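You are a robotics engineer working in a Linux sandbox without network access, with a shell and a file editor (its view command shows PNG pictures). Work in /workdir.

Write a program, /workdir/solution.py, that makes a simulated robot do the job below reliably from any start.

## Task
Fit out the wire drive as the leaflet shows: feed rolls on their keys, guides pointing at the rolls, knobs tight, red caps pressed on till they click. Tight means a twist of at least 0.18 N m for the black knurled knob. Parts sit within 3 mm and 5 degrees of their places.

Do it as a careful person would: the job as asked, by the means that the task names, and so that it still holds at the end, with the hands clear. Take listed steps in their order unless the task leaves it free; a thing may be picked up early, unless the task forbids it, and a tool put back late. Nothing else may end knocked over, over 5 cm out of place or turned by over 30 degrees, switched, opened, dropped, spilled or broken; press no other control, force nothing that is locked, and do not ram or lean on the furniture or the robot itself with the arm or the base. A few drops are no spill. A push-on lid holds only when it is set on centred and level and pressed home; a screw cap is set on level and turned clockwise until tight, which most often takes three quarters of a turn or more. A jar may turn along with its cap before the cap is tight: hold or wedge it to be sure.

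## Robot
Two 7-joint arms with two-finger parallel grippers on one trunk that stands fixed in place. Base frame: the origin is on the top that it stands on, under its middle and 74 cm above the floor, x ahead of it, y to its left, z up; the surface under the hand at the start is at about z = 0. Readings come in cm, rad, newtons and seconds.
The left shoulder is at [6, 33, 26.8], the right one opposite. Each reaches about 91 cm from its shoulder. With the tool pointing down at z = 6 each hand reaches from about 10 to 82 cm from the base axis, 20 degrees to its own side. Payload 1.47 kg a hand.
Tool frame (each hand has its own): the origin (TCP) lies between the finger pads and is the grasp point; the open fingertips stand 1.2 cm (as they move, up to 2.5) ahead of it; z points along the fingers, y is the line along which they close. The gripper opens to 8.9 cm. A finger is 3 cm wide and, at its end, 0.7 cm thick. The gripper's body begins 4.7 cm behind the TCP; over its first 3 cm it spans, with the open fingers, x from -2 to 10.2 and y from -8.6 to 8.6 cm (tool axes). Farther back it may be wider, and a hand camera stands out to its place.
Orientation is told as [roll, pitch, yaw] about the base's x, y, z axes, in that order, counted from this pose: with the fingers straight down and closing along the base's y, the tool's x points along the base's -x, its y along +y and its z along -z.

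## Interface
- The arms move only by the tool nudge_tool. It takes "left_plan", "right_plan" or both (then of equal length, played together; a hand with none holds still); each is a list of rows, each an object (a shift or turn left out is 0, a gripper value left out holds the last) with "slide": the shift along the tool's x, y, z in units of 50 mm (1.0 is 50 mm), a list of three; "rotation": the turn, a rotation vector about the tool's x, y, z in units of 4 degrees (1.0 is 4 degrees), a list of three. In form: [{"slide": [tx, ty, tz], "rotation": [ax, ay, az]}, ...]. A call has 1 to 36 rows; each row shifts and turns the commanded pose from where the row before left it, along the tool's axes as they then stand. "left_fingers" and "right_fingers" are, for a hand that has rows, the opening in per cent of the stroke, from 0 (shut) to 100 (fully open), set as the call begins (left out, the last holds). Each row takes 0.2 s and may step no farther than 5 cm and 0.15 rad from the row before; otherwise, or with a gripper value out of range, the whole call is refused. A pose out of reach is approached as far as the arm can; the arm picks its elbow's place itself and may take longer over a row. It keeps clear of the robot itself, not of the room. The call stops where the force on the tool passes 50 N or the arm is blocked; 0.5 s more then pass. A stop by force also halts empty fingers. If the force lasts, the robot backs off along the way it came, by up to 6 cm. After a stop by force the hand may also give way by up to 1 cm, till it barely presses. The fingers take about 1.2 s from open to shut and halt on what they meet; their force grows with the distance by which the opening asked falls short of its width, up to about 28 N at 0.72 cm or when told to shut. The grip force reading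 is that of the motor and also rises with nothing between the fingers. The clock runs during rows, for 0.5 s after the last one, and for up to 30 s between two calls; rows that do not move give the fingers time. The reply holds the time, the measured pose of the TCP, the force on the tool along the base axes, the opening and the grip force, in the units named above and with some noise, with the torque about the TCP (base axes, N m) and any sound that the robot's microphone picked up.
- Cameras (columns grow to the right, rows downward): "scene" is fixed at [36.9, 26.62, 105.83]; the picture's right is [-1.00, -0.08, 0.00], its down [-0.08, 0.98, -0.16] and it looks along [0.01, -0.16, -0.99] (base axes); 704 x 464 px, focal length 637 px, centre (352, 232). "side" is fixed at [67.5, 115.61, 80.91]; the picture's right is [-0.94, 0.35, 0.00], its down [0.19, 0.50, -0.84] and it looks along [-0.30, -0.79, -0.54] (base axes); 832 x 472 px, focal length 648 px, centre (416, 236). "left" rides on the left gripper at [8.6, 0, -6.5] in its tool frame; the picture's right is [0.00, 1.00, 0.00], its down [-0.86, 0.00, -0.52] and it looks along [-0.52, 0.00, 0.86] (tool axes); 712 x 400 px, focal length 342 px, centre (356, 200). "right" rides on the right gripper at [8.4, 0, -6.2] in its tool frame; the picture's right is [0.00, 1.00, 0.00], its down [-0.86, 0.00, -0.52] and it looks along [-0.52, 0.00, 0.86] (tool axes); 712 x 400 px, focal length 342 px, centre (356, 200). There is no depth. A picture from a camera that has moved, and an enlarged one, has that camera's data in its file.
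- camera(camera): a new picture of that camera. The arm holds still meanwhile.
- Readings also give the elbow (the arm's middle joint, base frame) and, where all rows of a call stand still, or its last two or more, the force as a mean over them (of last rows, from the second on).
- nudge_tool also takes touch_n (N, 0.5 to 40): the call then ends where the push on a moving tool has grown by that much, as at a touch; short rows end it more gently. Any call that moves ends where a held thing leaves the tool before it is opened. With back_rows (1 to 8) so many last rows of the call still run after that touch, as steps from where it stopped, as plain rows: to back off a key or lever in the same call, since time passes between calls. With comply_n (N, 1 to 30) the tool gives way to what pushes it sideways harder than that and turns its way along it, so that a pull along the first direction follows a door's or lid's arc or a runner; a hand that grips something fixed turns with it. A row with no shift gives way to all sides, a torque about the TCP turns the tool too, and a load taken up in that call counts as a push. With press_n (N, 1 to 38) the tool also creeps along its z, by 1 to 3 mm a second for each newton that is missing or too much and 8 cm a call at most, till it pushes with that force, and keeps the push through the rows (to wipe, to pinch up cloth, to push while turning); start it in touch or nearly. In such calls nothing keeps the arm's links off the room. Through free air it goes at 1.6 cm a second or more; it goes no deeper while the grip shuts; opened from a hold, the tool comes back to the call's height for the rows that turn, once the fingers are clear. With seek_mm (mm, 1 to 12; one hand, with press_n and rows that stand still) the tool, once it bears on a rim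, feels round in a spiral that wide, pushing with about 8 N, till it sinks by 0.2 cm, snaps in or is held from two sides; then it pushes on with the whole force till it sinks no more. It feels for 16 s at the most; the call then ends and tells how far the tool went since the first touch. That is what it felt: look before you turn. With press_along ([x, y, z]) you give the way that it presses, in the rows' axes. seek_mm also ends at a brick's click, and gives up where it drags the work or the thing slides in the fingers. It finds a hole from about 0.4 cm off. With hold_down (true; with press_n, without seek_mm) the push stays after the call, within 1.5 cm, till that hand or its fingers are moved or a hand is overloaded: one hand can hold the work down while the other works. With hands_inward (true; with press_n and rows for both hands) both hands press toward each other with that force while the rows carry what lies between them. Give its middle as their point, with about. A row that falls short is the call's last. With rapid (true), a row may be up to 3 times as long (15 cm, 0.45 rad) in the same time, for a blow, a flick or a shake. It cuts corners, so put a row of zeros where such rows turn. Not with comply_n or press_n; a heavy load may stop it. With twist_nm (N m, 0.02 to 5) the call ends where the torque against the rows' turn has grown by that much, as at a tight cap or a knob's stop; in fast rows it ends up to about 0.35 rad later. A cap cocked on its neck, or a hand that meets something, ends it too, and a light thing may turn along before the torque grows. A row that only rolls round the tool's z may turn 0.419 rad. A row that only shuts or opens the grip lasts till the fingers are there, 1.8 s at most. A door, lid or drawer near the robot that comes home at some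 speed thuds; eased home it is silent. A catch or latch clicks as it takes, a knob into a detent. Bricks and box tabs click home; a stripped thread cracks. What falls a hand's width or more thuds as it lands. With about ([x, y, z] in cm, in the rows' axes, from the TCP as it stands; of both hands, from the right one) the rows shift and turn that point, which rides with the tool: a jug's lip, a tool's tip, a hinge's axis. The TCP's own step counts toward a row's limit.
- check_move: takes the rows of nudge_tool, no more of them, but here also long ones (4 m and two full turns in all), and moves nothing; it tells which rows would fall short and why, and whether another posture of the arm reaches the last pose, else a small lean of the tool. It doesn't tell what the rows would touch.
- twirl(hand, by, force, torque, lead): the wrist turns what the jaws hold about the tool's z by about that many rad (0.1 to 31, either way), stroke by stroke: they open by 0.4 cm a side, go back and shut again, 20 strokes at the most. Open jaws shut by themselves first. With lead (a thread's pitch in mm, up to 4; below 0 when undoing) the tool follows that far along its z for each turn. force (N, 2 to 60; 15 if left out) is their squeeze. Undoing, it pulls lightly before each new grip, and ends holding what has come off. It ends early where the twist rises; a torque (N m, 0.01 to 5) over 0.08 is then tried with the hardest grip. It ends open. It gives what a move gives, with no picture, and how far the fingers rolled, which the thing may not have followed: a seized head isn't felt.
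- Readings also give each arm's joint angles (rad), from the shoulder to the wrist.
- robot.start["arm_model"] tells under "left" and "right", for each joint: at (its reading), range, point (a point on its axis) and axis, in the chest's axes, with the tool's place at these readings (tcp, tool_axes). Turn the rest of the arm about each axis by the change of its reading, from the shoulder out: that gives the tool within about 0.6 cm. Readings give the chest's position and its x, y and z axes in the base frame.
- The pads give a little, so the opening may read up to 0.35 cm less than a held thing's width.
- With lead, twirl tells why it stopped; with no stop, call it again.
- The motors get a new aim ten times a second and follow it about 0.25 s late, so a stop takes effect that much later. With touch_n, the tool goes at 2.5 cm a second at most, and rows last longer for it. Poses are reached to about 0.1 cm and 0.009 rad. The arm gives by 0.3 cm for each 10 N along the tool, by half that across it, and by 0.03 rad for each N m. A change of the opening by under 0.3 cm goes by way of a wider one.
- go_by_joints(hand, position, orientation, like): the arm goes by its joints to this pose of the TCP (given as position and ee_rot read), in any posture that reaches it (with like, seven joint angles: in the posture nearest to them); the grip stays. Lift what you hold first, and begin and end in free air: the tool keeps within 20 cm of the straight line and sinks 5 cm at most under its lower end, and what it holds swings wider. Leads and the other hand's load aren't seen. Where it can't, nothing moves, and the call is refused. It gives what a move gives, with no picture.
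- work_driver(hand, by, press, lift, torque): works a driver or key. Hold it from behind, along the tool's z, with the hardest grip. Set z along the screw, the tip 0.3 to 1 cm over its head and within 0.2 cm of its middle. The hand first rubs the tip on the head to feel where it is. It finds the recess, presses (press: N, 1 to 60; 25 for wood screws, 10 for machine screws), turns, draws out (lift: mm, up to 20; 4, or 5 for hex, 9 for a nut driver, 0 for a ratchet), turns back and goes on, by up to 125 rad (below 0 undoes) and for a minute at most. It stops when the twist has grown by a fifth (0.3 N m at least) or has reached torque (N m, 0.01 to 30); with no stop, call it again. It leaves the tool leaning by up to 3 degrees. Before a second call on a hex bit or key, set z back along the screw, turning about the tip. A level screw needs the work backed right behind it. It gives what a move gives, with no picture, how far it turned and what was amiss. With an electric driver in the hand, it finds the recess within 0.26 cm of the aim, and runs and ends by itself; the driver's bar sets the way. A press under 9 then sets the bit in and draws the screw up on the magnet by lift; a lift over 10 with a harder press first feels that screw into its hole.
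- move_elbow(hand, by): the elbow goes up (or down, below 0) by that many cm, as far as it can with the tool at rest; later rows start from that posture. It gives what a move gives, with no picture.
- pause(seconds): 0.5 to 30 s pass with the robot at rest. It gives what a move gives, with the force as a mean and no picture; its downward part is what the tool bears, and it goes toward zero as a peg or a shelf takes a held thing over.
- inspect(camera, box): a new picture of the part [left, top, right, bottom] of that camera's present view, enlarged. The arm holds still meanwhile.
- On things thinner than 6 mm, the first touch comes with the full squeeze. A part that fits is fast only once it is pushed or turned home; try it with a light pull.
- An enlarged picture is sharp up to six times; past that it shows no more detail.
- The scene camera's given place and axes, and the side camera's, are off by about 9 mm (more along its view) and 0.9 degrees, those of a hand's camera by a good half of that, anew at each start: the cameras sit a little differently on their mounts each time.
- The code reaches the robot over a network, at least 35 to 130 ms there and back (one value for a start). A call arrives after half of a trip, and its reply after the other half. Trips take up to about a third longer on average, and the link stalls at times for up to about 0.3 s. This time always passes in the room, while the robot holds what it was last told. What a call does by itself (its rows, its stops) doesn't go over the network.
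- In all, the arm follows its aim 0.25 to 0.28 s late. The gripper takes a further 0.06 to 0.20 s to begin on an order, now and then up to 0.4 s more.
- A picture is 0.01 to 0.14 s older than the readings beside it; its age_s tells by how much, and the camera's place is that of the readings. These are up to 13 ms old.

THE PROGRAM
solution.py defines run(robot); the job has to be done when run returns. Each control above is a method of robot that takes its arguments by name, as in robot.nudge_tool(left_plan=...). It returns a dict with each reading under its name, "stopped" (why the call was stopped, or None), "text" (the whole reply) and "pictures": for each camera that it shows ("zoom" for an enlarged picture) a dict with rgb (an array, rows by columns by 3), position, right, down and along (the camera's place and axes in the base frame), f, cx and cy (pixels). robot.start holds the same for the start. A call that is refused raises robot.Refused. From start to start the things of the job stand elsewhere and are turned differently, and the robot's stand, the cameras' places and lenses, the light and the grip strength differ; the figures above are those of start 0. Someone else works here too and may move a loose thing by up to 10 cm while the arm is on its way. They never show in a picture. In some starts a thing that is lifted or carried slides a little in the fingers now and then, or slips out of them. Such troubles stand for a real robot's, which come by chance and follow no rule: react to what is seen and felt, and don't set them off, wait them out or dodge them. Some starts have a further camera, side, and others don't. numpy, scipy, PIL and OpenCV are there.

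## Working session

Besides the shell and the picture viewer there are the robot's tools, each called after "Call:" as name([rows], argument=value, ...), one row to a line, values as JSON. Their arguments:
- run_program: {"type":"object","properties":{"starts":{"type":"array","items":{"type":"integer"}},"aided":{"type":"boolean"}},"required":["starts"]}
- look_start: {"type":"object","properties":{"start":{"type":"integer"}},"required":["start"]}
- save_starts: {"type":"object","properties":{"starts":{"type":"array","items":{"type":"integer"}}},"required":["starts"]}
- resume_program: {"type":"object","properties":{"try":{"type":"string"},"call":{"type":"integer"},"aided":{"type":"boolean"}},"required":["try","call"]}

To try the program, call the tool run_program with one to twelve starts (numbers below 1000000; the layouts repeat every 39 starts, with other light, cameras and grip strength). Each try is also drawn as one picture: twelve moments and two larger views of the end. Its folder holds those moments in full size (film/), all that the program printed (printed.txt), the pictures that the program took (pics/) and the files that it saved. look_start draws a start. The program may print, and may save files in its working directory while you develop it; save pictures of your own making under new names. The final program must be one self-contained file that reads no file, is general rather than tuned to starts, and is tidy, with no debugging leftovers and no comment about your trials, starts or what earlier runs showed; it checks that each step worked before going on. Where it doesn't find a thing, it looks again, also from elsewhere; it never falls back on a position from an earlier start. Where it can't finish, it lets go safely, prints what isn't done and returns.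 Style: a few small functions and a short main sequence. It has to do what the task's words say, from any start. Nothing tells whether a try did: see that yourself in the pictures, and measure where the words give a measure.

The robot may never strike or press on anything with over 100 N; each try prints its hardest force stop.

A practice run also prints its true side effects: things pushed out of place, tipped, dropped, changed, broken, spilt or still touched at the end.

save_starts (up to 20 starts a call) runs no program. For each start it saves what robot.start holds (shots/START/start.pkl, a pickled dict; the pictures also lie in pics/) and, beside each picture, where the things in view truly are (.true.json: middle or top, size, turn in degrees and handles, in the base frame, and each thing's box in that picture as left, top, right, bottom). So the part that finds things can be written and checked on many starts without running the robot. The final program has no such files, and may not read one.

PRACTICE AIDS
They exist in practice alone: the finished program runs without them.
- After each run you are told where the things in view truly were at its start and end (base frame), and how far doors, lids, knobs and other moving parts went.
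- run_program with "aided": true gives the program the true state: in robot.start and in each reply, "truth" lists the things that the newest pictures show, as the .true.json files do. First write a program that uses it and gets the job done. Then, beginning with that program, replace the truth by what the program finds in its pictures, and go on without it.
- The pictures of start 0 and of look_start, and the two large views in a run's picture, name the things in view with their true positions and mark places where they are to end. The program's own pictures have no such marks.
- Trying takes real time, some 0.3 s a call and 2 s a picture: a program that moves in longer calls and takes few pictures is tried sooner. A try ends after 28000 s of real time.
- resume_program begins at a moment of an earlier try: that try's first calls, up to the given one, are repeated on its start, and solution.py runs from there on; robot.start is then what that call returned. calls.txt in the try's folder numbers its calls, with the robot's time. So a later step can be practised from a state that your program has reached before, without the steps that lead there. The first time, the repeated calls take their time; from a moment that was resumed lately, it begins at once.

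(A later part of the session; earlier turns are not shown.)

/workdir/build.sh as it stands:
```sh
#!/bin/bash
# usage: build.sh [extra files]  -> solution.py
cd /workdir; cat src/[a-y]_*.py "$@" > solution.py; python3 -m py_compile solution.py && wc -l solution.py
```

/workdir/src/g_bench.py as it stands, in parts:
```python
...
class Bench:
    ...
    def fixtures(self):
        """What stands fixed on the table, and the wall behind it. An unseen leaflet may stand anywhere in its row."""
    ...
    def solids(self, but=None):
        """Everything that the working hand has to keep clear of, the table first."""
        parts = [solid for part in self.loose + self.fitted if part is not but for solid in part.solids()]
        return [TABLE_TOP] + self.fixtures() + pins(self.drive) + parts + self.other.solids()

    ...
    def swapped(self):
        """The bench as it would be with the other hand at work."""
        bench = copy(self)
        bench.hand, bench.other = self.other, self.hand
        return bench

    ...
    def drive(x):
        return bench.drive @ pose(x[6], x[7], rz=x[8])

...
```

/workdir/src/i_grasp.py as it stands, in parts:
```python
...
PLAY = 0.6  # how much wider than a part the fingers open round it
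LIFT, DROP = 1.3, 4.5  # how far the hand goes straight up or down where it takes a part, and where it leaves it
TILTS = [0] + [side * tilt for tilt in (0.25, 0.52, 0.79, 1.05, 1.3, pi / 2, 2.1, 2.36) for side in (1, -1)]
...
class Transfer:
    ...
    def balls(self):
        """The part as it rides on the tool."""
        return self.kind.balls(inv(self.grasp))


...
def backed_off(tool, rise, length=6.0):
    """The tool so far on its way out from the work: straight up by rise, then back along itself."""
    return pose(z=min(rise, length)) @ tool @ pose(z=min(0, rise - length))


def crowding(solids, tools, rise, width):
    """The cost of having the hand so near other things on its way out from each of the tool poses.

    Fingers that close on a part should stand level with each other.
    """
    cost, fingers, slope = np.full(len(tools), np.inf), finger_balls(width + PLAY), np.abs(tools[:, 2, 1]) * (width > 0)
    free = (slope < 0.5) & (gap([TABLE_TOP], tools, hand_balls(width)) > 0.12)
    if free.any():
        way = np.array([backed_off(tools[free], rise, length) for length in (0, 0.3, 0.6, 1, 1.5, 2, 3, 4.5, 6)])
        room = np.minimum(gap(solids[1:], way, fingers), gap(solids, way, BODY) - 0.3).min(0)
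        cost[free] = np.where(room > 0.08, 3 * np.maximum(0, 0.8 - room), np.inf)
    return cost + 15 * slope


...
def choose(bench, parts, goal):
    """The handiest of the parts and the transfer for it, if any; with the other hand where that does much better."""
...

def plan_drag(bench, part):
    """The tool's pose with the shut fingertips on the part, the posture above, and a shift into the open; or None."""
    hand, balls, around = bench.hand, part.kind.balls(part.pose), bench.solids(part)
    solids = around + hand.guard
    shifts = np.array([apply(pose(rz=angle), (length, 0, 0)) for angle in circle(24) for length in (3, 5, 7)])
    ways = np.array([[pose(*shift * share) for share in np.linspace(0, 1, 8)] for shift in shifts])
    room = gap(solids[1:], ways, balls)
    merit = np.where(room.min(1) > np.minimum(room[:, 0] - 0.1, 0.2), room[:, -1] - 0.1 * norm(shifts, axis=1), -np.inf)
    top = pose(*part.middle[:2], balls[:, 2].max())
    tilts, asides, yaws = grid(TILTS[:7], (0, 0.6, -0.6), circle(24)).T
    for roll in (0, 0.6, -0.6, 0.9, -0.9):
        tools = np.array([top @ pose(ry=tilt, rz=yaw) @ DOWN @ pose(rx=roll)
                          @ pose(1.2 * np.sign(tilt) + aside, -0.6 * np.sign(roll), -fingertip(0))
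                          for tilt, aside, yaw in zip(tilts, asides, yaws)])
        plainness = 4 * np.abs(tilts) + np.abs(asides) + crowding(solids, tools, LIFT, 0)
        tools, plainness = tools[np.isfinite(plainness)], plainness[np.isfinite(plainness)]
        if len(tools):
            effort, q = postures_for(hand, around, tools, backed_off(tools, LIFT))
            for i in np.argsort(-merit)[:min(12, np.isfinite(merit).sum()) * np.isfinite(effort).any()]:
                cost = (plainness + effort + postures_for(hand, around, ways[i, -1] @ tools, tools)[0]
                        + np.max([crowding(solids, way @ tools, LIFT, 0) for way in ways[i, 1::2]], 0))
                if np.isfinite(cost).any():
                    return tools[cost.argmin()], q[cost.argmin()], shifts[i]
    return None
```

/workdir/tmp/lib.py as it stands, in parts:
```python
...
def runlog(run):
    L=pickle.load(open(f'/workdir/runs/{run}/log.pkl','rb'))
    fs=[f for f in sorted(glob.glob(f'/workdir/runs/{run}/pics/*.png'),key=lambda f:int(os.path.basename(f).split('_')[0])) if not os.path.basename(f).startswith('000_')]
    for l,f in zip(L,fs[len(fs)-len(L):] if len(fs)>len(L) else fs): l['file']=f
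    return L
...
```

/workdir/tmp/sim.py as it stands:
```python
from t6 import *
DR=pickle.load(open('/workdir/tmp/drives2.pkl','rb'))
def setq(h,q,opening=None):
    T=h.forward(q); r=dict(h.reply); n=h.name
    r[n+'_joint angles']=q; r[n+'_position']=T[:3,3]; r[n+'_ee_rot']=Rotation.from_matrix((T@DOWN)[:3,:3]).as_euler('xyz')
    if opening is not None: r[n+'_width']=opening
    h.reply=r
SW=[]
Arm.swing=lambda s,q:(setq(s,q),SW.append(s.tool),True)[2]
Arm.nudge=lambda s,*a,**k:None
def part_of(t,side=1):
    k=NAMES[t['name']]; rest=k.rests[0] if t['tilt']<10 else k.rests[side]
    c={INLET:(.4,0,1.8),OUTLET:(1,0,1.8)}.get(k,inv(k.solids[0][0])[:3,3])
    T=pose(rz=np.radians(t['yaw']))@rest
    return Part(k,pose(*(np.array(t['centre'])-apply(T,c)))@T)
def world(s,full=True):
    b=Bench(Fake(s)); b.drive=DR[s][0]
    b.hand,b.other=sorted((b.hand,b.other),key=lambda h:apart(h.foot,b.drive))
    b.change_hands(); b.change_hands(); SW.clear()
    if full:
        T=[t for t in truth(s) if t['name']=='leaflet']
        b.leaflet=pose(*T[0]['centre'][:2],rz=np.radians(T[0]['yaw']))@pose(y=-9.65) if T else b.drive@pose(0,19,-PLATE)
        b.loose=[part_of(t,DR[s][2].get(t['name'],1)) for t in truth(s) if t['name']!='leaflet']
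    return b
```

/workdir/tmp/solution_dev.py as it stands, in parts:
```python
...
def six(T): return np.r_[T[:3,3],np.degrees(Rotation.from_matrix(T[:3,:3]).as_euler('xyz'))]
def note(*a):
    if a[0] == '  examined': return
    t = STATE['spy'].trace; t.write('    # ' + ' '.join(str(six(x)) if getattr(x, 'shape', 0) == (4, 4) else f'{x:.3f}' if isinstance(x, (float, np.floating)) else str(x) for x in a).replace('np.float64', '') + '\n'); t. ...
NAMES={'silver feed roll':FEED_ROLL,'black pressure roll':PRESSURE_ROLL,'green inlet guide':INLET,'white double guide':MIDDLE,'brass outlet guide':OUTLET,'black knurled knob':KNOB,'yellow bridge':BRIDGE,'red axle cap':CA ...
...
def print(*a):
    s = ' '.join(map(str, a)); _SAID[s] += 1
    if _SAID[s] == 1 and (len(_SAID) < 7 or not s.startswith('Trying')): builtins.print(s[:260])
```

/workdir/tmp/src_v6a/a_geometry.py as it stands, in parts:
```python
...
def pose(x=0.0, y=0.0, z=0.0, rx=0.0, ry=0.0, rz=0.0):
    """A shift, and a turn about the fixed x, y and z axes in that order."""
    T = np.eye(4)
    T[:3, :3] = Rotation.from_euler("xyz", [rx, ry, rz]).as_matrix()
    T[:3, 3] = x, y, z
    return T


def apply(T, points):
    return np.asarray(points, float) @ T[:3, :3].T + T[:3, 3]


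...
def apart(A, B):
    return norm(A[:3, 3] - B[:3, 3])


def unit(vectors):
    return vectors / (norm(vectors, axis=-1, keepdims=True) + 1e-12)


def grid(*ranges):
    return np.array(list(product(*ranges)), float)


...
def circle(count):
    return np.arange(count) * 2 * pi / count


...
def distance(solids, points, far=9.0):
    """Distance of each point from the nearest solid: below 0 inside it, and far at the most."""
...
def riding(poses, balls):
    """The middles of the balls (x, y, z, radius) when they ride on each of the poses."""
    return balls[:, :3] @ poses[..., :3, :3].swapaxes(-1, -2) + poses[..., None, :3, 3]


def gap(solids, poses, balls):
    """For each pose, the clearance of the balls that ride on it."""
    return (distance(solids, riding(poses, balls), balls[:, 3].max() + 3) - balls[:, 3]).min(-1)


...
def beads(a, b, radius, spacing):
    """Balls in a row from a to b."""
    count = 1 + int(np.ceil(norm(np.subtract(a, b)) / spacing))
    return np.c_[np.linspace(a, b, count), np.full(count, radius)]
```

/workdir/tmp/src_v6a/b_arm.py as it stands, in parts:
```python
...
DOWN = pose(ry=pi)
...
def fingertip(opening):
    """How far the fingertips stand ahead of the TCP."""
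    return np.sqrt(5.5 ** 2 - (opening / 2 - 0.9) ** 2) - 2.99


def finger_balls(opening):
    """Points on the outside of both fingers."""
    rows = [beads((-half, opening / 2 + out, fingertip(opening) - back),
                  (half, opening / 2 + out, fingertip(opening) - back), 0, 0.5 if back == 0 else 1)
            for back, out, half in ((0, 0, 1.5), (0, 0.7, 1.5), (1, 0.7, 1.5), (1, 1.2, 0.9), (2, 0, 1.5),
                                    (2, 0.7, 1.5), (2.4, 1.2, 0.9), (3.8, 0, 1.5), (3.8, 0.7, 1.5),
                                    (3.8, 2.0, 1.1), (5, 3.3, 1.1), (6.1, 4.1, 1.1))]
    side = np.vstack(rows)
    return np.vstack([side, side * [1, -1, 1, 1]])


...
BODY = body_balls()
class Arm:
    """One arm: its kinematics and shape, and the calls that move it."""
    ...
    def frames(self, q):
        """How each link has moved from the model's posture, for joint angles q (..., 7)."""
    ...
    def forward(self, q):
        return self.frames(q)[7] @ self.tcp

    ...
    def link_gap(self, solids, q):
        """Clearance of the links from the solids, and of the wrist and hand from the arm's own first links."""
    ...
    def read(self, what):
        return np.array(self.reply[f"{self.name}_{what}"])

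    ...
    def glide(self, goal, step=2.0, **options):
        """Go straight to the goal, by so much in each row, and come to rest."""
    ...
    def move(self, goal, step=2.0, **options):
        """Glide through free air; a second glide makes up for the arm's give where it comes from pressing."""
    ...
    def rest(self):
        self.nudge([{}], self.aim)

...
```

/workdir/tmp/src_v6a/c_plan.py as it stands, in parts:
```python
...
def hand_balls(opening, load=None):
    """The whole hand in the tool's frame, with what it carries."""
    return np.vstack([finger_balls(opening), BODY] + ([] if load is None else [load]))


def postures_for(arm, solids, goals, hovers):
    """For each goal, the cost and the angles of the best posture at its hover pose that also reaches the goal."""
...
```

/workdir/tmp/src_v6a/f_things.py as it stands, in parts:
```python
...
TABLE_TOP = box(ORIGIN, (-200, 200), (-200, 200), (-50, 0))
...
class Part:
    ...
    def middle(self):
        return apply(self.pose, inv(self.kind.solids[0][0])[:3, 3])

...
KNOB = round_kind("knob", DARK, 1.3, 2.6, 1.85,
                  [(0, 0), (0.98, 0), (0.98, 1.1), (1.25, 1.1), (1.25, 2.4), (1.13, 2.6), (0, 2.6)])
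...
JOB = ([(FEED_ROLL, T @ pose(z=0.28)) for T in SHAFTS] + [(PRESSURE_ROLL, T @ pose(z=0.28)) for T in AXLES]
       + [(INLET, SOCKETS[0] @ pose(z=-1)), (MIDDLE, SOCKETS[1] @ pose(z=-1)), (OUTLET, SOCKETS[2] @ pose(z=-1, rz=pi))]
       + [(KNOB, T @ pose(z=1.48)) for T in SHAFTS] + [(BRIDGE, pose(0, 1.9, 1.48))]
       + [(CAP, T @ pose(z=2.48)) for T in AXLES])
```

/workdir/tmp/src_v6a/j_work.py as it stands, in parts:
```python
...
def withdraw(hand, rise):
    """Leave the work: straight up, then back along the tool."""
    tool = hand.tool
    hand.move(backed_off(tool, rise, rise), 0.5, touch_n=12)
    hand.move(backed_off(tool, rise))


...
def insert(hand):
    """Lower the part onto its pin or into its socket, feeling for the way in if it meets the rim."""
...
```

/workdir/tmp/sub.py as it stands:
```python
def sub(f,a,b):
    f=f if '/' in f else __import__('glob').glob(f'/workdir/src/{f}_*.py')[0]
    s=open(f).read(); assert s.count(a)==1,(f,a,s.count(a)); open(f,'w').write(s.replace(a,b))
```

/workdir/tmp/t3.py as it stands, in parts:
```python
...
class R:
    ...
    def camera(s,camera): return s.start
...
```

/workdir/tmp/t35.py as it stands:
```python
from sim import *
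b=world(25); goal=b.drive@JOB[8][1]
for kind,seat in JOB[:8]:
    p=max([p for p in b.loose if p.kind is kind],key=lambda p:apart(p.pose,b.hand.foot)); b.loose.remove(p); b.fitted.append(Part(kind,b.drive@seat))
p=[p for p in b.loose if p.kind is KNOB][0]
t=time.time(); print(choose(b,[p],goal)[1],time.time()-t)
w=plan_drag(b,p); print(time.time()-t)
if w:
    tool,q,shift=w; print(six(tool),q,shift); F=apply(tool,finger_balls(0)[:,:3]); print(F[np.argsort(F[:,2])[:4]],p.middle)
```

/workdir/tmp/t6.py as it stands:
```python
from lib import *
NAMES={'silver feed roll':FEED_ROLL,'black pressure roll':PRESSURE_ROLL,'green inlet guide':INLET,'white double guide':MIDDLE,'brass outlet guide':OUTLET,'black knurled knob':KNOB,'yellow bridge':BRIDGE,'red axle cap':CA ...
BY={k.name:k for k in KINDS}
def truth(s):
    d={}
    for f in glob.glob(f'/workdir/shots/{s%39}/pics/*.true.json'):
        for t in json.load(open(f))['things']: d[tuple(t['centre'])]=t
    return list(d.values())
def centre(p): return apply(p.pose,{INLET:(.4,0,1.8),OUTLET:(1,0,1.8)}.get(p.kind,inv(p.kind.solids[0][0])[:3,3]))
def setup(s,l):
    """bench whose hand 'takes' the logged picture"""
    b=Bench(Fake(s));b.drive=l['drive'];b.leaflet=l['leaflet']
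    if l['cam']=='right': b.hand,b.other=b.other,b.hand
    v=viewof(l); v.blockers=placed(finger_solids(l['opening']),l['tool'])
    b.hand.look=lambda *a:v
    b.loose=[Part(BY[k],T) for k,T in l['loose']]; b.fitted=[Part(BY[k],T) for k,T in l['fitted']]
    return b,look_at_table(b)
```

```bash
cd /workdir; sed -n 455,482p runs/027_start64/trace.txt | cut -c1-200; cat > tmp/t36.py <<'E'
from t6 import *
L=runlog('027_start29'); ims=[]
for l in L:
    if l['point'] is not None and norm(l['point'][:2]-[35.3,-1])<3 and l['k']>50 and len(ims)<9:
        ims.append(cv2.resize(cv2.imread(l['file']),(534,300))); cv2.putText(ims[-1],f"{l['k']} {l['tag']}",(5,20),0,.6,(0,0,255),2)
cv2.imwrite('/workdir/tmp/m.png',np.vstack([np.hstack(ims[i:i+3]) for i in (0,3,6)]))
E
cd tmp; python3 t36.py
```

```text
338 nudge  818.4 [20.13, -33.59, 9.03] [-0.902, 0.52, -1.833] [0.4, 0.0, 0.5] 0.0  
339 camer  pic 93
340 inspe  pic 94
    # measured 0.893 [ 15.305 -31.308   0.      0.      0.      0.   ] was [ 15.32  -31.356   0.      0.      0.      0.   ] ['true', [15.4, -31.3, 1.3], 141.0, 0]
341 go_by  822.9 [20.17, -33.55, 19.03] [-0.897, 0.518, -1.831] [0.8, 0.1, 0.2] 0.0  dq 0.02 
342 go_by  824.1 [20.14, -33.52, 9.1] [-0.902, 0.524, -1.832] [0.1, 0.1, 0.6] 0.0  dq 0.22 
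343 nudge  825.0 [20.12, -33.51, 9.12] [-0.897, 0.522, -1.831] [-1.9, -0.3, 0.1] 0.0  
344 camer  pic 95
345 inspe  pic 96
    # measured 0.853 [ 15.313 -31.304   0.      0.      0.      0.   ] was [ 15.305 -31.308   0.      0.      0.      0.   ] ['true', [15.4, -31.3, 1.3], 141.0, 0]
    # drag [  16.937  -31.149    5.216 -128.434  -29.794   75.   ] [ 2.5  -4.33  0.  ]
346 nudge {'touch_n': 6} 828.3 [17.26, -31.39, 6.73] [-0.892, 0.524, -1.831] [-0.1, -1.0, 0.3] 0.0 stopped in row 4 (right hand): the force on the tool changed by as much as was asked; the commanded p
    # FAILED the right hand did not arrive (stopped in row 4 (right hand): the force on the tool changed by as much as was asked; the commanded pose now lies on the row's line, as far along as the too
347 nudge {'right_fingers': 0.0} 840.1 [17.27, -31.39, 6.73] [-0.892, 0.524, -1.831] [-0.1, 0.8, 0.4] 0.0  
348 go_by  843.4 [20.17, -33.51, 9.02] [-0.902, 0.522, -1.836] [0.6, 0.5, 0.2] 0.0  dq 0.21 
349 nudge  844.2 [20.17, -33.51, 9.03] [-0.904, 0.522, -1.836] [-0.7, -0.6, 0.0] 0.0  
350 camer  pic 97
351 inspe  pic 98
    # measured 0.853 [ 15.317 -31.298   0.      0.      0.      0.   ] was [ 15.313 -31.304   0.      0.      0.      0.   ] ['true', [15.4, -31.3, 1.3], 141.0, 0]
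352 go_by  848.4 [20.16, -33.51, 18.99] [-0.899, 0.52, -1.834] [0.4, -0.1, 0.3] 0.0  dq 0.01 
353 go_by  849.6 [20.21, -33.47, 8.97] [-0.906, 0.524, -1.836] [0.9, 0.1, 0.2] 0.0  dq 0.19 
354 nudge  850.4 [20.2, -33.46, 8.98] [-0.901, 0.522, -1.835] [0.0, 0.0, -0.1] 0.0  
355 camer  pic 99
356 inspe  pic 100
    # measured 0.836 [ 15.347 -31.287   0.      0.      0.      0.   ] was [ 15.317 -31.298   0.      0.      0.      0.   ] ['true', [15.4, -31.3, 1.3], 141.0, 0]
    # drag [  16.949  -31.139    5.216 -128.434  -29.794   75.   ] [ 2.5  -4.33  0.  ]
357 nudge {'touch_n': 6} 853.6 [17.37, -31.39, 6.77] [-0.901, 0.522, -1.835] [-0.7, -1.0, 0.5] 0.0 stopped in row 4 (right hand): the force on the tool changed by as much as was asked; the commanded p
    # FAILED the right hand did not arrive (stopped in row 4 (right hand): the force on the tool changed by as much as was asked; the commanded pose now lies on the row's line, as far along as the too
```

View /workdir/tmp/m.png

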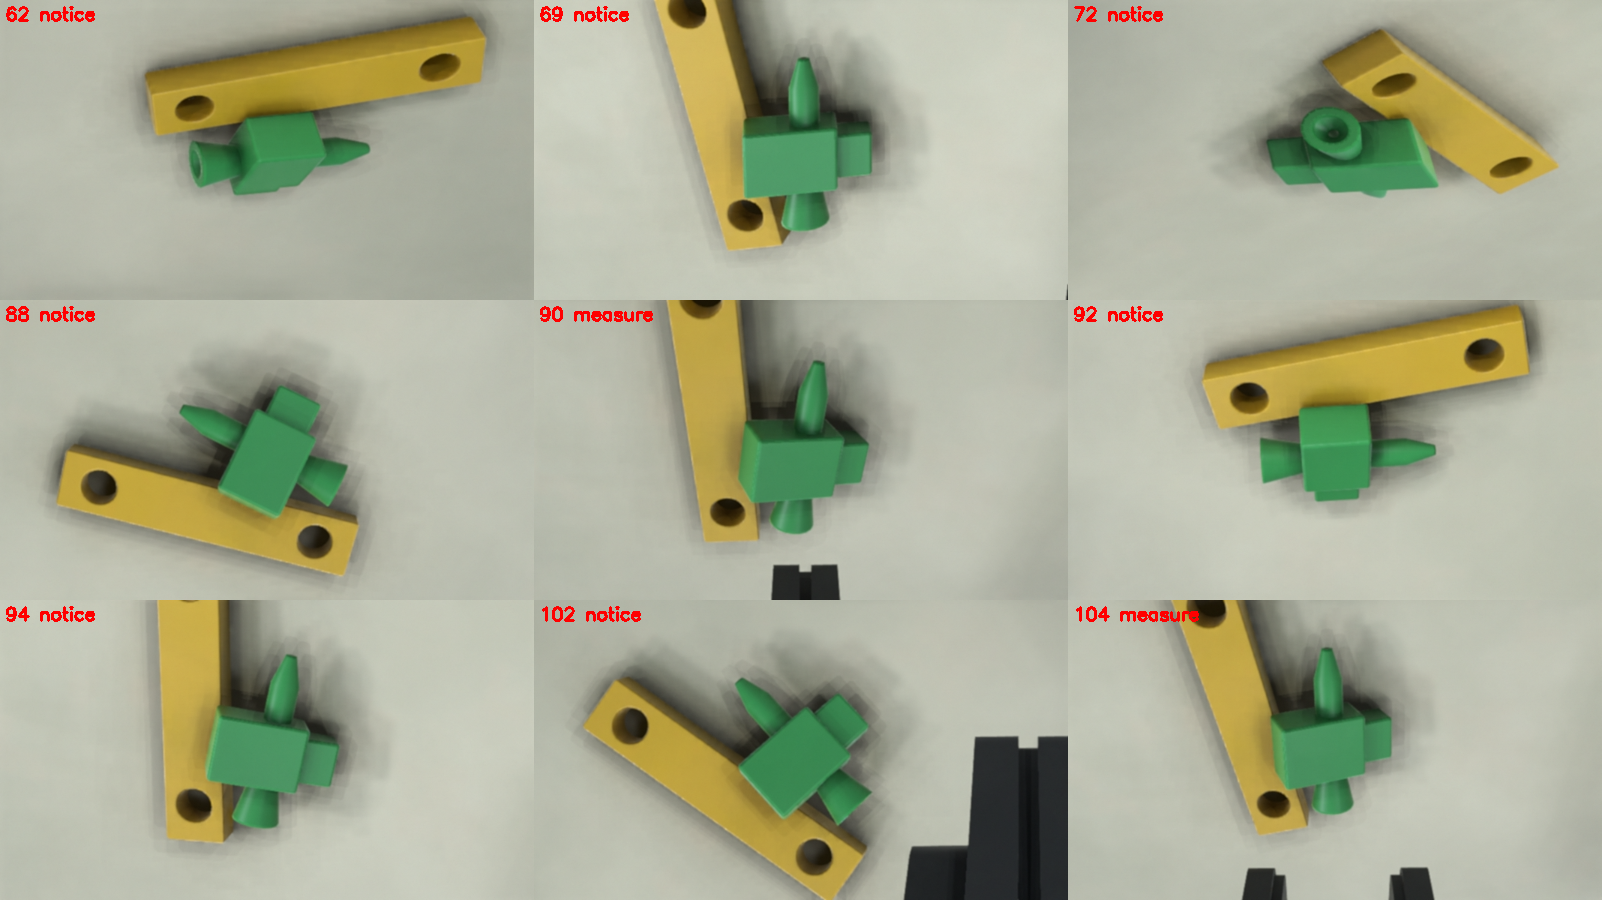

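```bash
cd /workdir/tmp; cat > t37.py <<'E'
from sim import *
L=runlog('027_start64'); l=L[96]; b,v=setup(64,l); h=b.hand
T=pose(17.26,-31.39,6.73,-0.892,0.524,-1.831)@DOWN
H=hand_balls(0)
for i,s in enumerate(b.fixtures()+[x for p in b.fitted+b.loose for x in p.solids()]+h.column):
    d=distance([s],apply(T,H[:,:3]))-H[:,3]
    if d.min()<2: print(i,s[1],d.min(),H[d.argmin()],apply(T,H[d.argmin(),:3]))
ims=[cv2.resize(cv2.imread(L[k]['file']),(712,400)) for k in (80,95)]
cv2.imwrite('m.png',np.hstack(ims))
E
python3 t37.py; ls ../runs/027_start64/film; sed -n 345,350p ../runs/027_start64/calls.txt | cut -c1-300
```

```text
4 [10.8  5.   0.5] 0.42395466566085815 [ 1.1    3.3   -2.564  0.   ] [ 21.559 -31.053   6.45 ]
5 [9.6 4.2 3.9] 1.6284277439117432 [ 1.1    3.3   -2.564  0.   ] [ 21.559 -31.053   6.45 ]
27 [1.3 1.3 1.3] 1.5835819244384766 [-1.5    0.7    2.436  0.   ] [ 15.785 -31.267   4.184]
00_0s.png
01_39s.png
02_73s.png
03_110s.png
04_156s.png
05_234s.png
06_295s.png
07_409s.png
08_618s.png
09_850s.png
10_943s.png
11_1046s.png
345 825.3 s inspect
346 828.3 s nudge_tool
347 840.1 s nudge_tool
348 843.4 s go_by_joints
349 844.2 s nudge_tool
350 844.3 s camera
```

View /workdir/runs/027_start64/film.png

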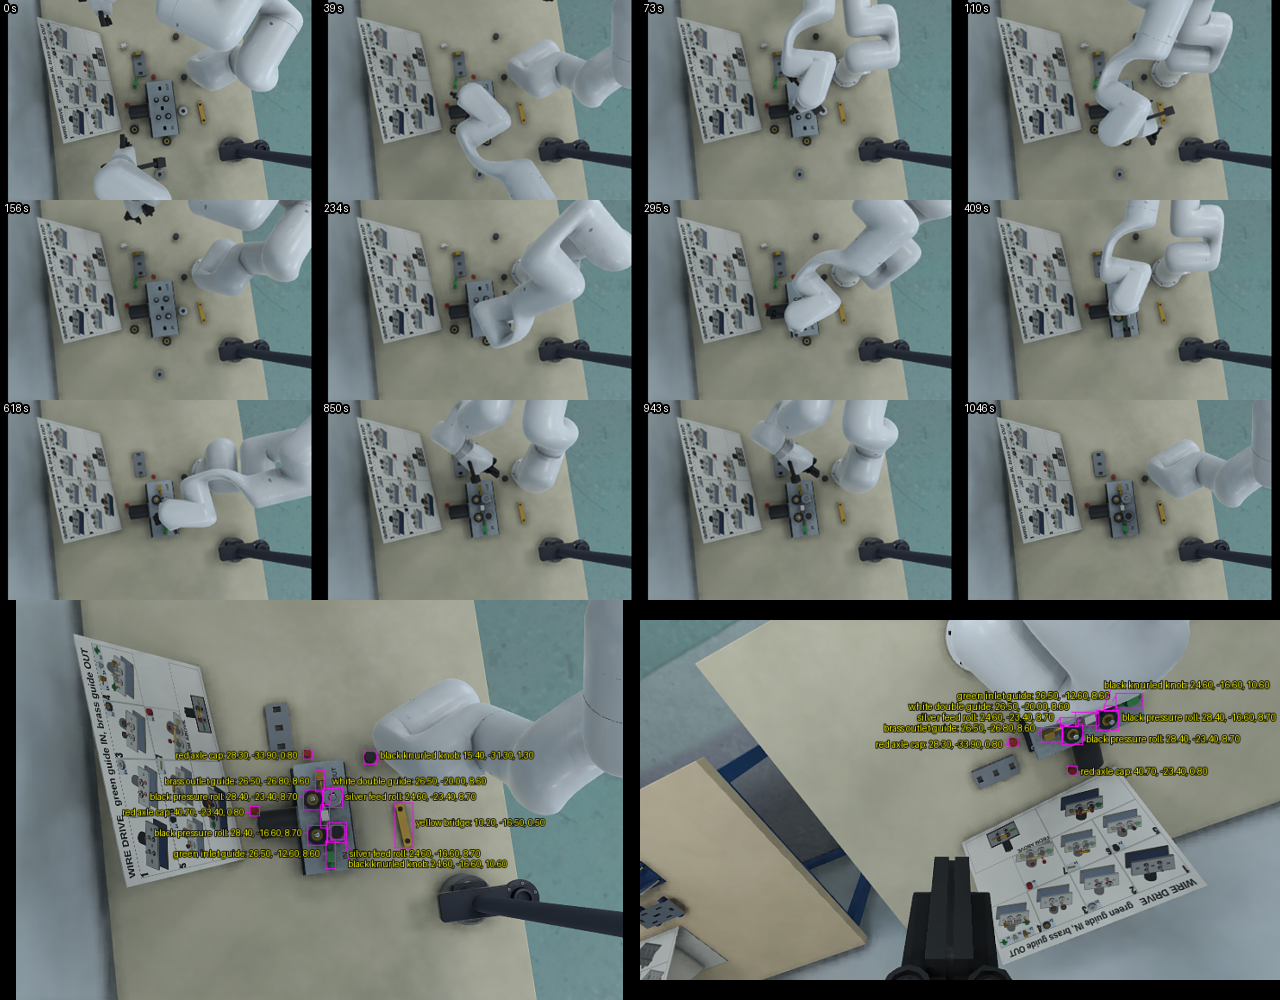

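```bash
cd /workdir; export OMP_NUM_THREADS=1; python3 - <<'E'
import sys; sys.path.insert(0,'tmp')
from sub import sub
sub('b','''    """Points on the outside of both fingers."""
    rows = [beads((-half, opening / 2 + out, fingertip(opening) - back),
                  (half, opening / 2 + out, fingertip(opening) - back), 0, 0.5 if back == 0 else 1)
''','''    """Points on the outside of both fingers, and balls along their levers."""
    rows = [beads((-half, opening / 2 + out, fingertip(opening) - back),
                  (half, opening / 2 + out, fingertip(opening) - back), 0.4 * (out > 1.5), 0.5 if back == 0 else 1)
''')
s=open('src/i_grasp.py').read()
i=s.index('def plan_drag')
s=s[:i]+'''def ways_out(part, solids):
    """Shifts along the table that take the part into more room, the best first and one for each direction."""
    shifts = np.array([[apply(pose(rz=angle), (length, 0, 0)) for length in (3, 5, 7)] for angle in circle(24)])
    ways = np.array([pose(*shift * share) for shift in shifts.reshape(-1, 3) for share in np.linspace(0, 1, 8)])
    room = gap(solids, ways, part.kind.balls(part.pose)).reshape(24, 3, 8)
    merit = (room[..., -1] - room[..., 0] - (0.3, 0.5, 0.7)) * (room.min(2) > np.minimum(room[..., 0] - 0.1, 0.2))
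    return [shifts[i, merit[i].argmax()] for i in np.argsort(-merit.max(1)) if merit[i].max() > 0]


def plan_slide(bench, part):
    """The tool's pose with the shut fingertips on a flat part or behind a tall one, the posture above it, and a shift."""
    hand, points, around = bench.hand, part.kind.balls(part.pose)[:, :3], bench.solids(part)
    solids, tall = around + hand.guard, np.ptp(points[:, 2]) > 2.2
    tilts, asides, yaws = grid(TILTS[:7], (0, 0.6, -0.6), circle(24)).T
    for roll in (0, 0.6, -0.6, 0.9, -0.9):
        tips = np.array([pose(ry=tilt, rz=yaw) @ DOWN @ pose(rx=roll)
                         @ pose(1.2 * np.sign(tilt) + aside, -0.6 * np.sign(roll), -fingertip(0))
                         for tilt, aside, yaw in zip(tilts, asides, yaws)])
        for shift in ways_out(part, solids[1:]):
            way = unit(shift)
            behind = part.middle + way * (((points - part.middle) @ way).min() - 1.2)
            tools = (pose(*behind[:2], part.foot + 0.6) if tall else pose(*part.middle[:2], points[:, 2].max())) @ tips
            cost = (4 * np.abs(tilts) + np.abs(asides) + 3 * tall * np.abs(tools[:, :3, 0] @ way)
                    + crowding(solids + part.solids() * tall, tools, LIFT, 0))
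            for share in (0.25, 0.5, 0.75, 1):
                cost[cost < np.inf] += crowding(solids, pose(*shift * share) @ tools[cost < np.inf], LIFT, 0) / 4
            best = np.argsort(cost)[:min(60, np.isfinite(cost).sum())]
            if len(best):
                effort, q = postures_for(hand, around, tools[best], backed_off(tools[best], LIFT))
                effort += cost[best] + postures_for(hand, around, pose(*shift) @ tools[best], tools[best])[0]
                if np.isfinite(effort).any():
                    return tools[best[effort.argmin()]], q[effort.argmin()], shift
    return None
'''
s=s.replace('''    free = (slope < 0.5) & (gap([TABLE_TOP], tools, hand_balls(width)) > 0.12)
    if free.any():''','''    free = len(tools) and (slope < 0.5) & (gap([TABLE_TOP], tools, hand_balls(width)) > 0.12)
    if np.any(free):''')
s=s.replace("np.ptp(points[:, 2]) > 2.2","bool(np.ptp(points[:, 2]) > 2.2)")
open('src/i_grasp.py','w').write(s)
E
cd tmp; sed -i 's/plan_drag/plan_slide/g' t35.py t11.py; cat >> t35.py <<'E'
print(np.round(ways_out(p,b.solids(p)[1:]+b.hand.guard),1).tolist())
for n in range(3):
    p.pose=pose(*shift*(1-1.0/norm(shift)))@p.pose; tr=choose(b,[p],goal)[1]; print(p.middle,tr and tr.cost)
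    if tr: break
    tool,q,shift=plan_slide(b,p);  print(six(tool),q,shift)
E
python3 t35.py
```

```text
None 6.995154857635498
27.775280952453613
[  17.672  -29.756    2.968  128.434   14.324 -135.   ] [-0.651 -0.037  0.094  2.769  0.348  1.307  1.422] [-0. -7.  0.]
[[ 15.963 -29.382   0.598]
 [ 16.306 -29.039   0.722]
 [ 16.648 -28.697   0.846]
 [ 16.991 -28.354   0.969]] [ 15.7 -32.    1.3]
[[2.1, -2.1, 0.0], [2.5, -4.3, 0.0], [0.0, 7.0, 0.0], [1.8, -6.8, 0.0], [6.1, -3.5, 0.0], [0.8, 2.9, 0.0], [-0.0, -7.0, 0.0], [1.5, 2.6, 0.0], [-1.8, 6.8, 0.0], [2.9, -0.8, 0.0], [2.1, 2.1, 0.0]]
[ 15.7 -38.    1.3] 10.683939212513383
```

```bash
cd /workdir; export OMP_NUM_THREADS=1; cd tmp; cat > t38.py <<'E'
from sim import *
b=world(25); goal=b.drive@JOB[8][1]
for kind,seat in JOB[:8]:
    p=max([p for p in b.loose if p.kind is kind],key=lambda p:apart(p.pose,b.hand.foot)); b.loose.remove(p); b.fitted.append(Part(kind,b.drive@seat))
part=[p for p in b.loose if p.kind is KNOB][0]
for bench in (b,b.swapped()):
    hand, points, around = bench.hand, part.kind.balls(part.pose)[:, :3], bench.solids(part)
    solids=around+hand.guard
    G=grid(TILTS[:9],(0,0.6,-0.6),(0,.3,-.3,.6,-.6,.9,-.9),circle(4),(0,.2,-.2))
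    tips=np.array([pose(ry=tilt, rz=yaw+d) @ DOWN @ pose(rx=roll) @ pose(1.2 * np.sign(tilt) + aside, -0.6 * np.sign(roll), -fingertip(0)) for tilt,aside,roll,yaw,d in G])
    for shift in ways_out(part,solids[1:]):
        t0=time.time()
        way=unit(shift); behind = part.middle + way * (((points - part.middle) @ way).min() - 1.2)
        tools=pose(*behind[:2],part.foot+.6,rz=np.arctan2(way[1],way[0]))@tips
        cost=4*np.abs(G[:,0])+np.abs(G[:,1])+4*np.abs(G[:,2])+5*np.abs(G[:,4])+crowding(solids+part.solids(),tools,LIFT,0)
        n0=np.isfinite(cost).sum()
        for share in (0.25, 0.5, 0.75, 1): cost[cost < np.inf] += crowding(solids, pose(*shift * share) @ tools[cost < np.inf], LIFT, 0) / 4
        best = np.argsort(cost)[:min(100, np.isfinite(cost).sum())]; txt=''
        if len(best):
            effort, q = postures_for(hand, around, tools[best], backed_off(tools[best], LIFT))
            effort += cost[best] + postures_for(hand, around, pose(*shift) @ tools[best], tools[best])[0]
            txt=[(round(effort[i],1),G[best[i]].round(2).tolist()) for i in np.argsort(effort)[:3] if effort[i]<np.inf]
        print(hand.name,shift.round(1),n0,len(best),str(txt).replace('np.float64',''),round(time.time()-t0,1))
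E
python3 t38.py
```

```text
right [ 2.1 -2.1  0. ] 0 0  2.5
right [ 2.5 -4.3  0. ] 0 0  2.6
right [0. 7. 0.] 3 0  1.9
right [ 1.8 -6.8  0. ] 0 0  2.5
right [ 6.1 -3.5  0. ] 0 0  2.2
right [0.8 2.9 0. ] 2 0  1.7
right [-0. -7.  0.] 0 0  2.4
right [1.5 2.6 0. ] 0 0  1.8
right [-1.8  6.8  0. ] 19 0  2.0
right [ 2.9 -0.8  0. ] 0 0  2.3
right [2.1 2.1 0. ] 0 0  2.0
left [ 2.1 -2.1  0. ] 0 0  2.5
left [ 2.5 -4.3  0. ] 0 0  2.1
left [0. 7. 0.] 3 0  1.7
left [ 1.8 -6.8  0. ] 0 0  2.4
left [ 6.1 -3.5  0. ] 0 0  2.5
left [0.8 2.9 0. ] 2 0  1.9
left [-0. -7.  0.] 0 0  2.4
left [1.5 2.6 0. ] 0 0  1.8
left [-1.8  6.8  0. ] 19 0  2.3
left [ 2.9 -0.8  0. ] 0 0  2.1
left [2.1 2.1 0. ] 0 0  1.4
```

```bash
cd /workdir; cat > tmp/exp1.py <<'E'
np.set_printoptions(precision=2, suppress=True)
def note(*a): pass
def run(robot):
    h = Arm.__new__(Arm); h.robot, h.name, h.reply, h.heard = robot, 'right', robot.start, ''
    h.aim = h.tool; h.rest()
    def knob():
        r = robot.camera(camera='right'); print(h.tool[:3, 3], h.read('force'), [(t['centre'], t['tilt']) for t in r['truth'] if 'knob' in t['name']])
    tool = pose(16.56, -32.78, 5.106, *np.radians([-145.623, -45.264, 90])); shift = np.array([2.121, -2.121, 0])
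    tool = pose(*-0.85 * unit(shift)) @ tool
    h.move(backed_off(tool, LIFT, LIFT), touch_n=6)
    print(h.glide(pose(z=-0.8) @ tool, 0.15, touch_n=2)); knob()
    for _ in range(3):
        h.glide(pose(*shift / 2) @ h.tool, 0.25, press_n=3, press_along=h.down); knob()
    withdraw(h, LIFT); knob()
E
./build.sh tmp/exp1.py
```

```text
1724 solution.py
```

Call:
resume_program(try="027_start64", call=295, aided=true)

```text
start 64: the program crashed; ended at 711 s after 3 calls; force stops 0; side effects: none; picture: runs/028_start64/film.png
truly, at the start (base frame, cm): silver feed roll middle [17.9, -18.0, 0.6], turned -18.0 degrees; black pressure roll middle [38.9, -13.0, 0.6], turned -116.0 degrees; silver feed roll middle [30.9, 6.3, 0.6], turned 66.0 degrees; black pressure roll middle [26.2, -6.6, 0.6], turned -61.0 degrees; yellow bridge middle [10.2, -16.5, 0.5], turned 95.0 degrees; green inlet guide middle [36.0, -32.2, 1.8], turned -107.0 degrees; white double guide middle [39.0, -48.2, 1.8], turned 7.0 degrees; brass outlet guide middle [34.5, -44.0, 2.0], turned 0.0 degrees; black knurled knob middle [15.7, -32.0, 1.3], turned 143.0 degrees; red axle cap middle [40.7, -23.4, 0.8], turned -51.0 degrees; black knurled knob middle [16.8, -49.6, 1.3], turned 42.0 degrees; red axle cap middle [28.3, -33.9, 0.8], turned -71.0 degrees; leaflet middle [55.9, -33.5, 13.3], turned -84.0 degrees
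truly, at the end (base frame, cm): silver feed roll middle [24.6, -23.4, 8.7], turned -115.0 degrees; black pressure roll middle [28.4, -16.6, 8.7], turned 168.0 degrees; silver feed roll middle [24.6, -16.6, 8.7], turned 179.0 degrees; black pressure roll middle [28.4, -23.4, 8.7], turned -136.0 degrees; yellow bridge middle [10.2, -16.5, 0.5], turned 95.0 degrees; green inlet guide middle [26.5, -12.6, 8.6], turned -90.0 degrees; white double guide middle [26.5, -20.0, 8.6], turned 90.0 degrees; brass outlet guide middle [26.5, -26.8, 8.6], turned 90.0 degrees; black knurled knob middle [15.7, -32.0, 1.3], turned 143.0 degrees; red axle cap middle [40.7, -23.4, 0.8], turned -51.0 degrees; black knurled knob middle [24.6, -16.6, 10.6], turned -24.0 degrees; red axle cap middle [28.3, -33.9, 0.8], turned -71.0 degrees; leaflet middle [55.9, -33.5, 13.3], turned -84.0 degrees
Traceback (most recent call last):
  File "solution.py", line 1720, in run
    h.move(backed_off(tool, LIFT, LIFT), touch_n=6)
    ~~~~~~^^^^^^^^^^^^^^^^^^^^^^^^^^^^^^^^^^^^^^^^^
  File "solution.py", line 315, in move
    raise Failed(f"the {self.name} hand did not arrive ({stopped or 'out of reach'})")
<run_path>.Failed: the right hand did not arrive (out of reach)
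```

```bash
cd /workdir; tail -5 runs/028_start64/calls.txt; sed -i 's/    h.move(backed_off(tool, LIFT, LIFT), touch_n=6)/    knob(); print(h.glide(backed_off(tool, LIFT, LIFT), touch_n=6), h.reply["text"][:600], backed_off(tool, LIFT, LIFT)[:3,3]); knob()/' tmp/exp1.py; ./build.sh tmp/exp1.py
```

```text
294 705.8 s go_by_joints
295 706.7 s nudge_tool
296 707.5 s nudge_tool
297 710.0 s nudge_tool
298 710.9 s nudge_tool
1724 solution.py
```

Call:
resume_program(try="027_start64", call=295, aided=true)

```text
start 64: the program ran to its end; ended at 724 s after 15 calls; force stops 0; side effects: none; picture: runs/029_start64/film.png
truly, at the start (base frame, cm): silver feed roll middle [17.9, -18.0, 0.6], turned -18.0 degrees; black pressure roll middle [38.9, -13.0, 0.6], turned -116.0 degrees; silver feed roll middle [30.9, 6.3, 0.6], turned 66.0 degrees; black pressure roll middle [26.2, -6.6, 0.6], turned -61.0 degrees; yellow bridge middle [10.2, -16.5, 0.5], turned 95.0 degrees; green inlet guide middle [36.0, -32.2, 1.8], turned -107.0 degrees; white double guide middle [39.0, -48.2, 1.8], turned 7.0 degrees; brass outlet guide middle [34.5, -44.0, 2.0], turned 0.0 degrees; black knurled knob middle [15.7, -32.0, 1.3], turned 143.0 degrees; red axle cap middle [40.7, -23.4, 0.8], turned -51.0 degrees; black knurled knob middle [16.8, -49.6, 1.3], turned 42.0 degrees; red axle cap middle [28.3, -33.9, 0.8], turned -71.0 degrees; leaflet middle [55.9, -33.5, 13.3], turned -84.0 degrees
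truly, at the end (base frame, cm): silver feed roll middle [24.6, -23.4, 8.7], turned -115.0 degrees; black pressure roll middle [28.4, -16.6, 8.7], turned 168.0 degrees; silver feed roll middle [24.6, -16.6, 8.7], turned 179.0 degrees; black pressure roll middle [28.4, -23.4, 8.7], turned -136.0 degrees; yellow bridge middle [10.2, -16.5, 0.5], turned 95.0 degrees; green inlet guide middle [26.5, -12.6, 8.6], turned -90.0 degrees; white double guide middle [26.5, -20.0, 8.6], turned 90.0 degrees; brass outlet guide middle [26.5, -26.8, 8.6], turned 90.0 degrees; black knurled knob middle [15.7, -32.0, 1.3], turned 143.0 degrees; red axle cap middle [40.7, -23.4, 0.8], turned -51.0 degrees; black knurled knob middle [24.6, -16.6, 10.6], turned -24.0 degrees; red axle cap middle [28.3, -33.9, 0.8], turned -71.0 degrees; leaflet middle [55.9, -33.5, 13.3], turned -84.0 degrees
[ 19.19 -35.53   9.16] [-0.1 -0.2  0.5] [([15.7, -32.0, 1.3], 0), ([24.6, -16.6, 10.6], 0)]
None time: 710.2
left_position: [15.39, 36.97, 60.04]
left_ee_rot: [-0.047, 0.036, -0.529]
left_force: [0.5, 0.3, 0.0]
left_wrist_torque: [-0.02, -0.03, 0.04]
left_width: 8.86
left_finger_force: 0.1
left_joint angles: [-0.443, -0.599, 0.012, 1.3, 0.005, 2.498, 2.185]
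left_elbow: [-5.25, 27.76, 53.97]
right_position: [16.43, -32.59, 6.66]
right_ee_rot: [-0.597, 0.792, -1.567]
right_force: [-0.1, -0.3, -0.6]
right_wrist_torque: [0.01, -0.02, -0.01]
right_width: 0.0
right_finger_force: 20.9
right_joint angles: [-0.379, -0.042, -0.129, 2.812, 0.246, 1.307, -2.52]
right_elbow: [9.23, -35.06, 56.43]
righ [ 15.96 -32.18   6.41]
[ 16.43 -32.59   6.66] [-0.1 -0.3 -0.6] [([15.7, -32.0, 1.3], 0), ([24.6, -16.6, 10.6], 0)]
None
[ 16.44 -32.53   6.1 ] [0.6 0.6 0. ] [([15.7, -32.0, 1.3], 0), ([24.6, -16.6, 10.6], 0)]
[ 17.5  -33.61   5.65] [0.4 0.1 0.3] [([15.7, -32.0, 1.3], 0), ([24.6, -16.6, 10.6], 0)]
[ 18.51 -34.6    5.18] [ 1.3  0.3 -0.3] [([15.7, -32.0, 1.3], 0), ([24.6, -16.6, 10.6], 0)]
[ 19.57 -35.61   4.81] [ 0.5  0.3 -0.5] [([15.7, -32.0, 1.3], 0), ([24.6, -16.6, 10.6], 0)]
[ 22.18 -38.37   9.03] [ 0.2 -0.9  0. ] [([15.7, -32.0, 1.3], 0), ([24.6, -16.6, 10.6], 0)]
```

```bash
cd /workdir/tmp; cat > t39.py <<'E'
from sim import *
b=world(25); h=b.hand
q=np.array([-0.379, -0.042, -0.129, 2.812, 0.246, 1.307, -2.52]); T=h.forward(q); print(six(T))
H=hand_balls(0); P=apply(T,H[:,:3]); d=distance(h.guard,P)-H[:,3]
for i in np.argsort(d)[:5]: print(d[i],H[i],P[i])
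print(h.link_gap([TABLE_TOP],q),h.limits)
fr=h.frames(q)
for link,balls in h.links:
    P=riding(fr[link],balls); print(link,(distance(h.column,P)-balls[:,3]).min())
E
python3 t39.py; cd ..; grep -i -n "short\|itself" runs/029_start64/printed.txt | head
```

```text
[  16.479  -32.607    6.693 -145.839  -45.355   90.233]
0.3159370422363281 [-1.5   -0.7    2.436  0.   ] [ 14.532 -32.515   4.486]
0.3421459197998047 [-1.    -0.7    2.436  0.   ] [ 14.53  -32.164   4.842]
0.3826723098754883 [-0.5   -0.7    2.436  0.   ] [ 14.529 -31.812   5.197]
0.43730926513671875 [ 0.    -0.7    2.436  0.   ] [ 14.527 -31.461   5.553]
0.4517641067504883 [-0.9   -1.2    1.436  0.   ] [ 14.681 -32.881   5.691]
2.7 [[-2.984 -1.955 -2.984  0.4   -2.984 -1.588 -2.984]
 [ 2.984  1.989  2.984  2.92   2.984  2.6    2.984]]
7 4.551032066345215
2 -2.5000017166137694
2 2.9883499145507812
3 4.0
4 4.5
5 4.5
5 5.2
6 4.8
6 4.8
```

```bash
cd /workdir/tmp; cat > t40.py <<'E'
from sim import *
b=world(25); goal=b.drive@JOB[8][1]
for kind,seat in JOB[:8]:
    p=max([p for p in b.loose if p.kind is kind],key=lambda p:apart(p.pose,b.hand.foot)); b.loose.remove(p); b.fitted.append(Part(kind,b.drive@seat))
p=[p for p in b.loose if p.kind is KNOB][0]
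h=b.hand; solids=b.solids(p); out=[]
width=2.6
for z,tilt,aside in product((2.2,2.45),np.r_[-60:-14:4,16:71:4],(0,.6,-.6,1.1,-1.1)):
    Ts=p.pose@np.array([pose(z=z,rz=a) for a in circle(72)])@pose(ry=np.radians(tilt))@DOWN@pose(aside,0,0.45-fingertip(2.6))
    T=Ts[gap(h.guard,Ts,hand_balls(width+PLAY))>0]
    if not len(T): continue
    way=np.array([backed_off(T,LIFT,l) for l in (0,.3,.6,1,1.5,2,3,4.5,6)]); F=finger_balls(width+PLAY)
    r=np.array([gap([TABLE_TOP],T,hand_balls(width)),gap(h.guard,way,F).min(0),gap(h.guard,way,BODY).min(0)-.3,gap(solids[1:],way,F).min(0),gap(solids,way,BODY).min(0)-.3])
    for i in np.flatnonzero(r.min(0)>0.0): out.append((r.min(0)[i],(z,int(tilt),aside),T[i],r[:,i]))
for m,tag,T,r in sorted(out,key=lambda o:-o[0])[:25]:
    print(f'{m:.2f}',tag,six(T)[5].round(),r,[round(float(postures_for(B.hand,B.solids(p),T[None],backed_off(T,LIFT)[None])[0][0]),1) for B in (b,b.swapped())])
E
python3 t40.py
```

```text
0.21 (2.45, -20, 1.1) -12.0 [1.138 0.702 0.279 0.206 0.26 ] [3.5, 1.2]
0.14 (2.45, -24, 0.6) -12.0 [1.185 0.187 0.642 0.35  0.143] [inf, 1.1]
0.03 (2.2, -20, 1.1) -12.0 [0.888 0.802 0.279 0.206 0.028] [3.5, 1.2]
```

```bash
cd /workdir/tmp; export OMP_NUM_THREADS=1; sed -i 's/part.foot+.6/1.8/; s/.min() - 1.2)/.min() - 1.4)/; s/for shift in ways_out(part,solids\[1:\]):/for shift in [apply(pose(rz=a),(4,0,0)) for a in np.radians([-120,-105,-90,-75,-60])]:/' t38.py; python3 t38.py
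```

```text
right [-2.  -3.5  0. ] 15 0  4.4
right [-1.  -3.9  0. ] 7 0  3.8
right [ 0. -4.  0.] 1 0  3.3
right [ 1.  -3.9  0. ] 0 0  2.3
right [ 2.  -3.5  0. ] 0 0  2.3
left [-2.  -3.5  0. ] 14 0  2.2
left [-1.  -3.9  0. ] 6 0  2.2
left [ 0. -4.  0.] 1 0  2.1
left [ 1.  -3.9  0. ] 0 0  2.0
left [ 2.  -3.5  0. ] 0 0  2.0
```

```bash
cd /workdir/tmp; export OMP_NUM_THREADS=1; sed -i 's/1.2 \* np.sign(tilt) + aside/aside/; s/TILTS\[:9\],(0,0.6,-0.6)/TILTS[:5],(0,0.6,-0.6,1.1,-1.1)/' t38.py; python3 t38.py
```

```text
right [-2.  -3.5  0. ] 7 0  3.0
right [-1.  -3.9  0. ] 4 0  2.7
right [ 0. -4.  0.] 3 1 [] 3.2
right [ 1.  -3.9  0. ] 0 0  2.2
right [ 2.  -3.5  0. ] 0 0  2.2
left [-2.  -3.5  0. ] 6 0  2.4
left [-1.  -3.9  0. ] 4 0  2.6
left [ 0. -4.  0.] 2 0  2.4
left [ 1.  -3.9  0. ] 0 0  2.2
left [ 2.  -3.5  0. ] 0 0  2.2
```

```bash
cd /workdir/tmp; export OMP_NUM_THREADS=1; sed -e 's/for z,tilt,aside in product((2.2,2.45),np.r_\[-60:-14:4,16:71:4\],(0,.6,-.6,1.1,-1.1)):/for z,tilt,aside,roll in product((1.85,2.2,2.45),np.degrees(TILTS[1:7]),(0,.6,-.6,1.1,-1.1),(.2,-.2,.4,-.4)):/; s/circle(72)/circle(24)/; s/@DOWN@pose(aside/@DOWN@pose(rx=roll)@pose(aside/; s/(z,int(tilt),aside)/(z,int(tilt),aside,roll)/' t40.py > t41.py; python3 t41.py
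```

```text
0.28 (2.45, -29, 0.6, 0.4) 8.0 [0.371 0.721 2.516 0.637 0.276] [inf, inf]
0.27 (2.2, -29, 0, 0.4) 8.0 [0.419 0.266 2.015 1.149 0.348] [inf, inf]
0.22 (2.45, -29, 0, 0.4) 8.0 [0.669 0.221 2.015 1.219 0.308] [inf, inf]
0.10 (2.2, -29, 0.6, 0.4) 8.0 [0.121 0.849 2.516 0.601 0.1  ] [inf, inf]
0.08 (2.45, -29, 1.1, 0.4) -22.0 [0.123 0.306 0.843 0.079 1.576] [3.1, inf]
0.07 (1.85, -29, 0, 0.4) 8.0 [0.069 0.473 2.015 1.116 0.207] [inf, inf]
0.05 (2.45, -29, 1.1, 0.4) 8.0 [0.123 1.202 2.7   0.172 0.049] [inf, inf]
```

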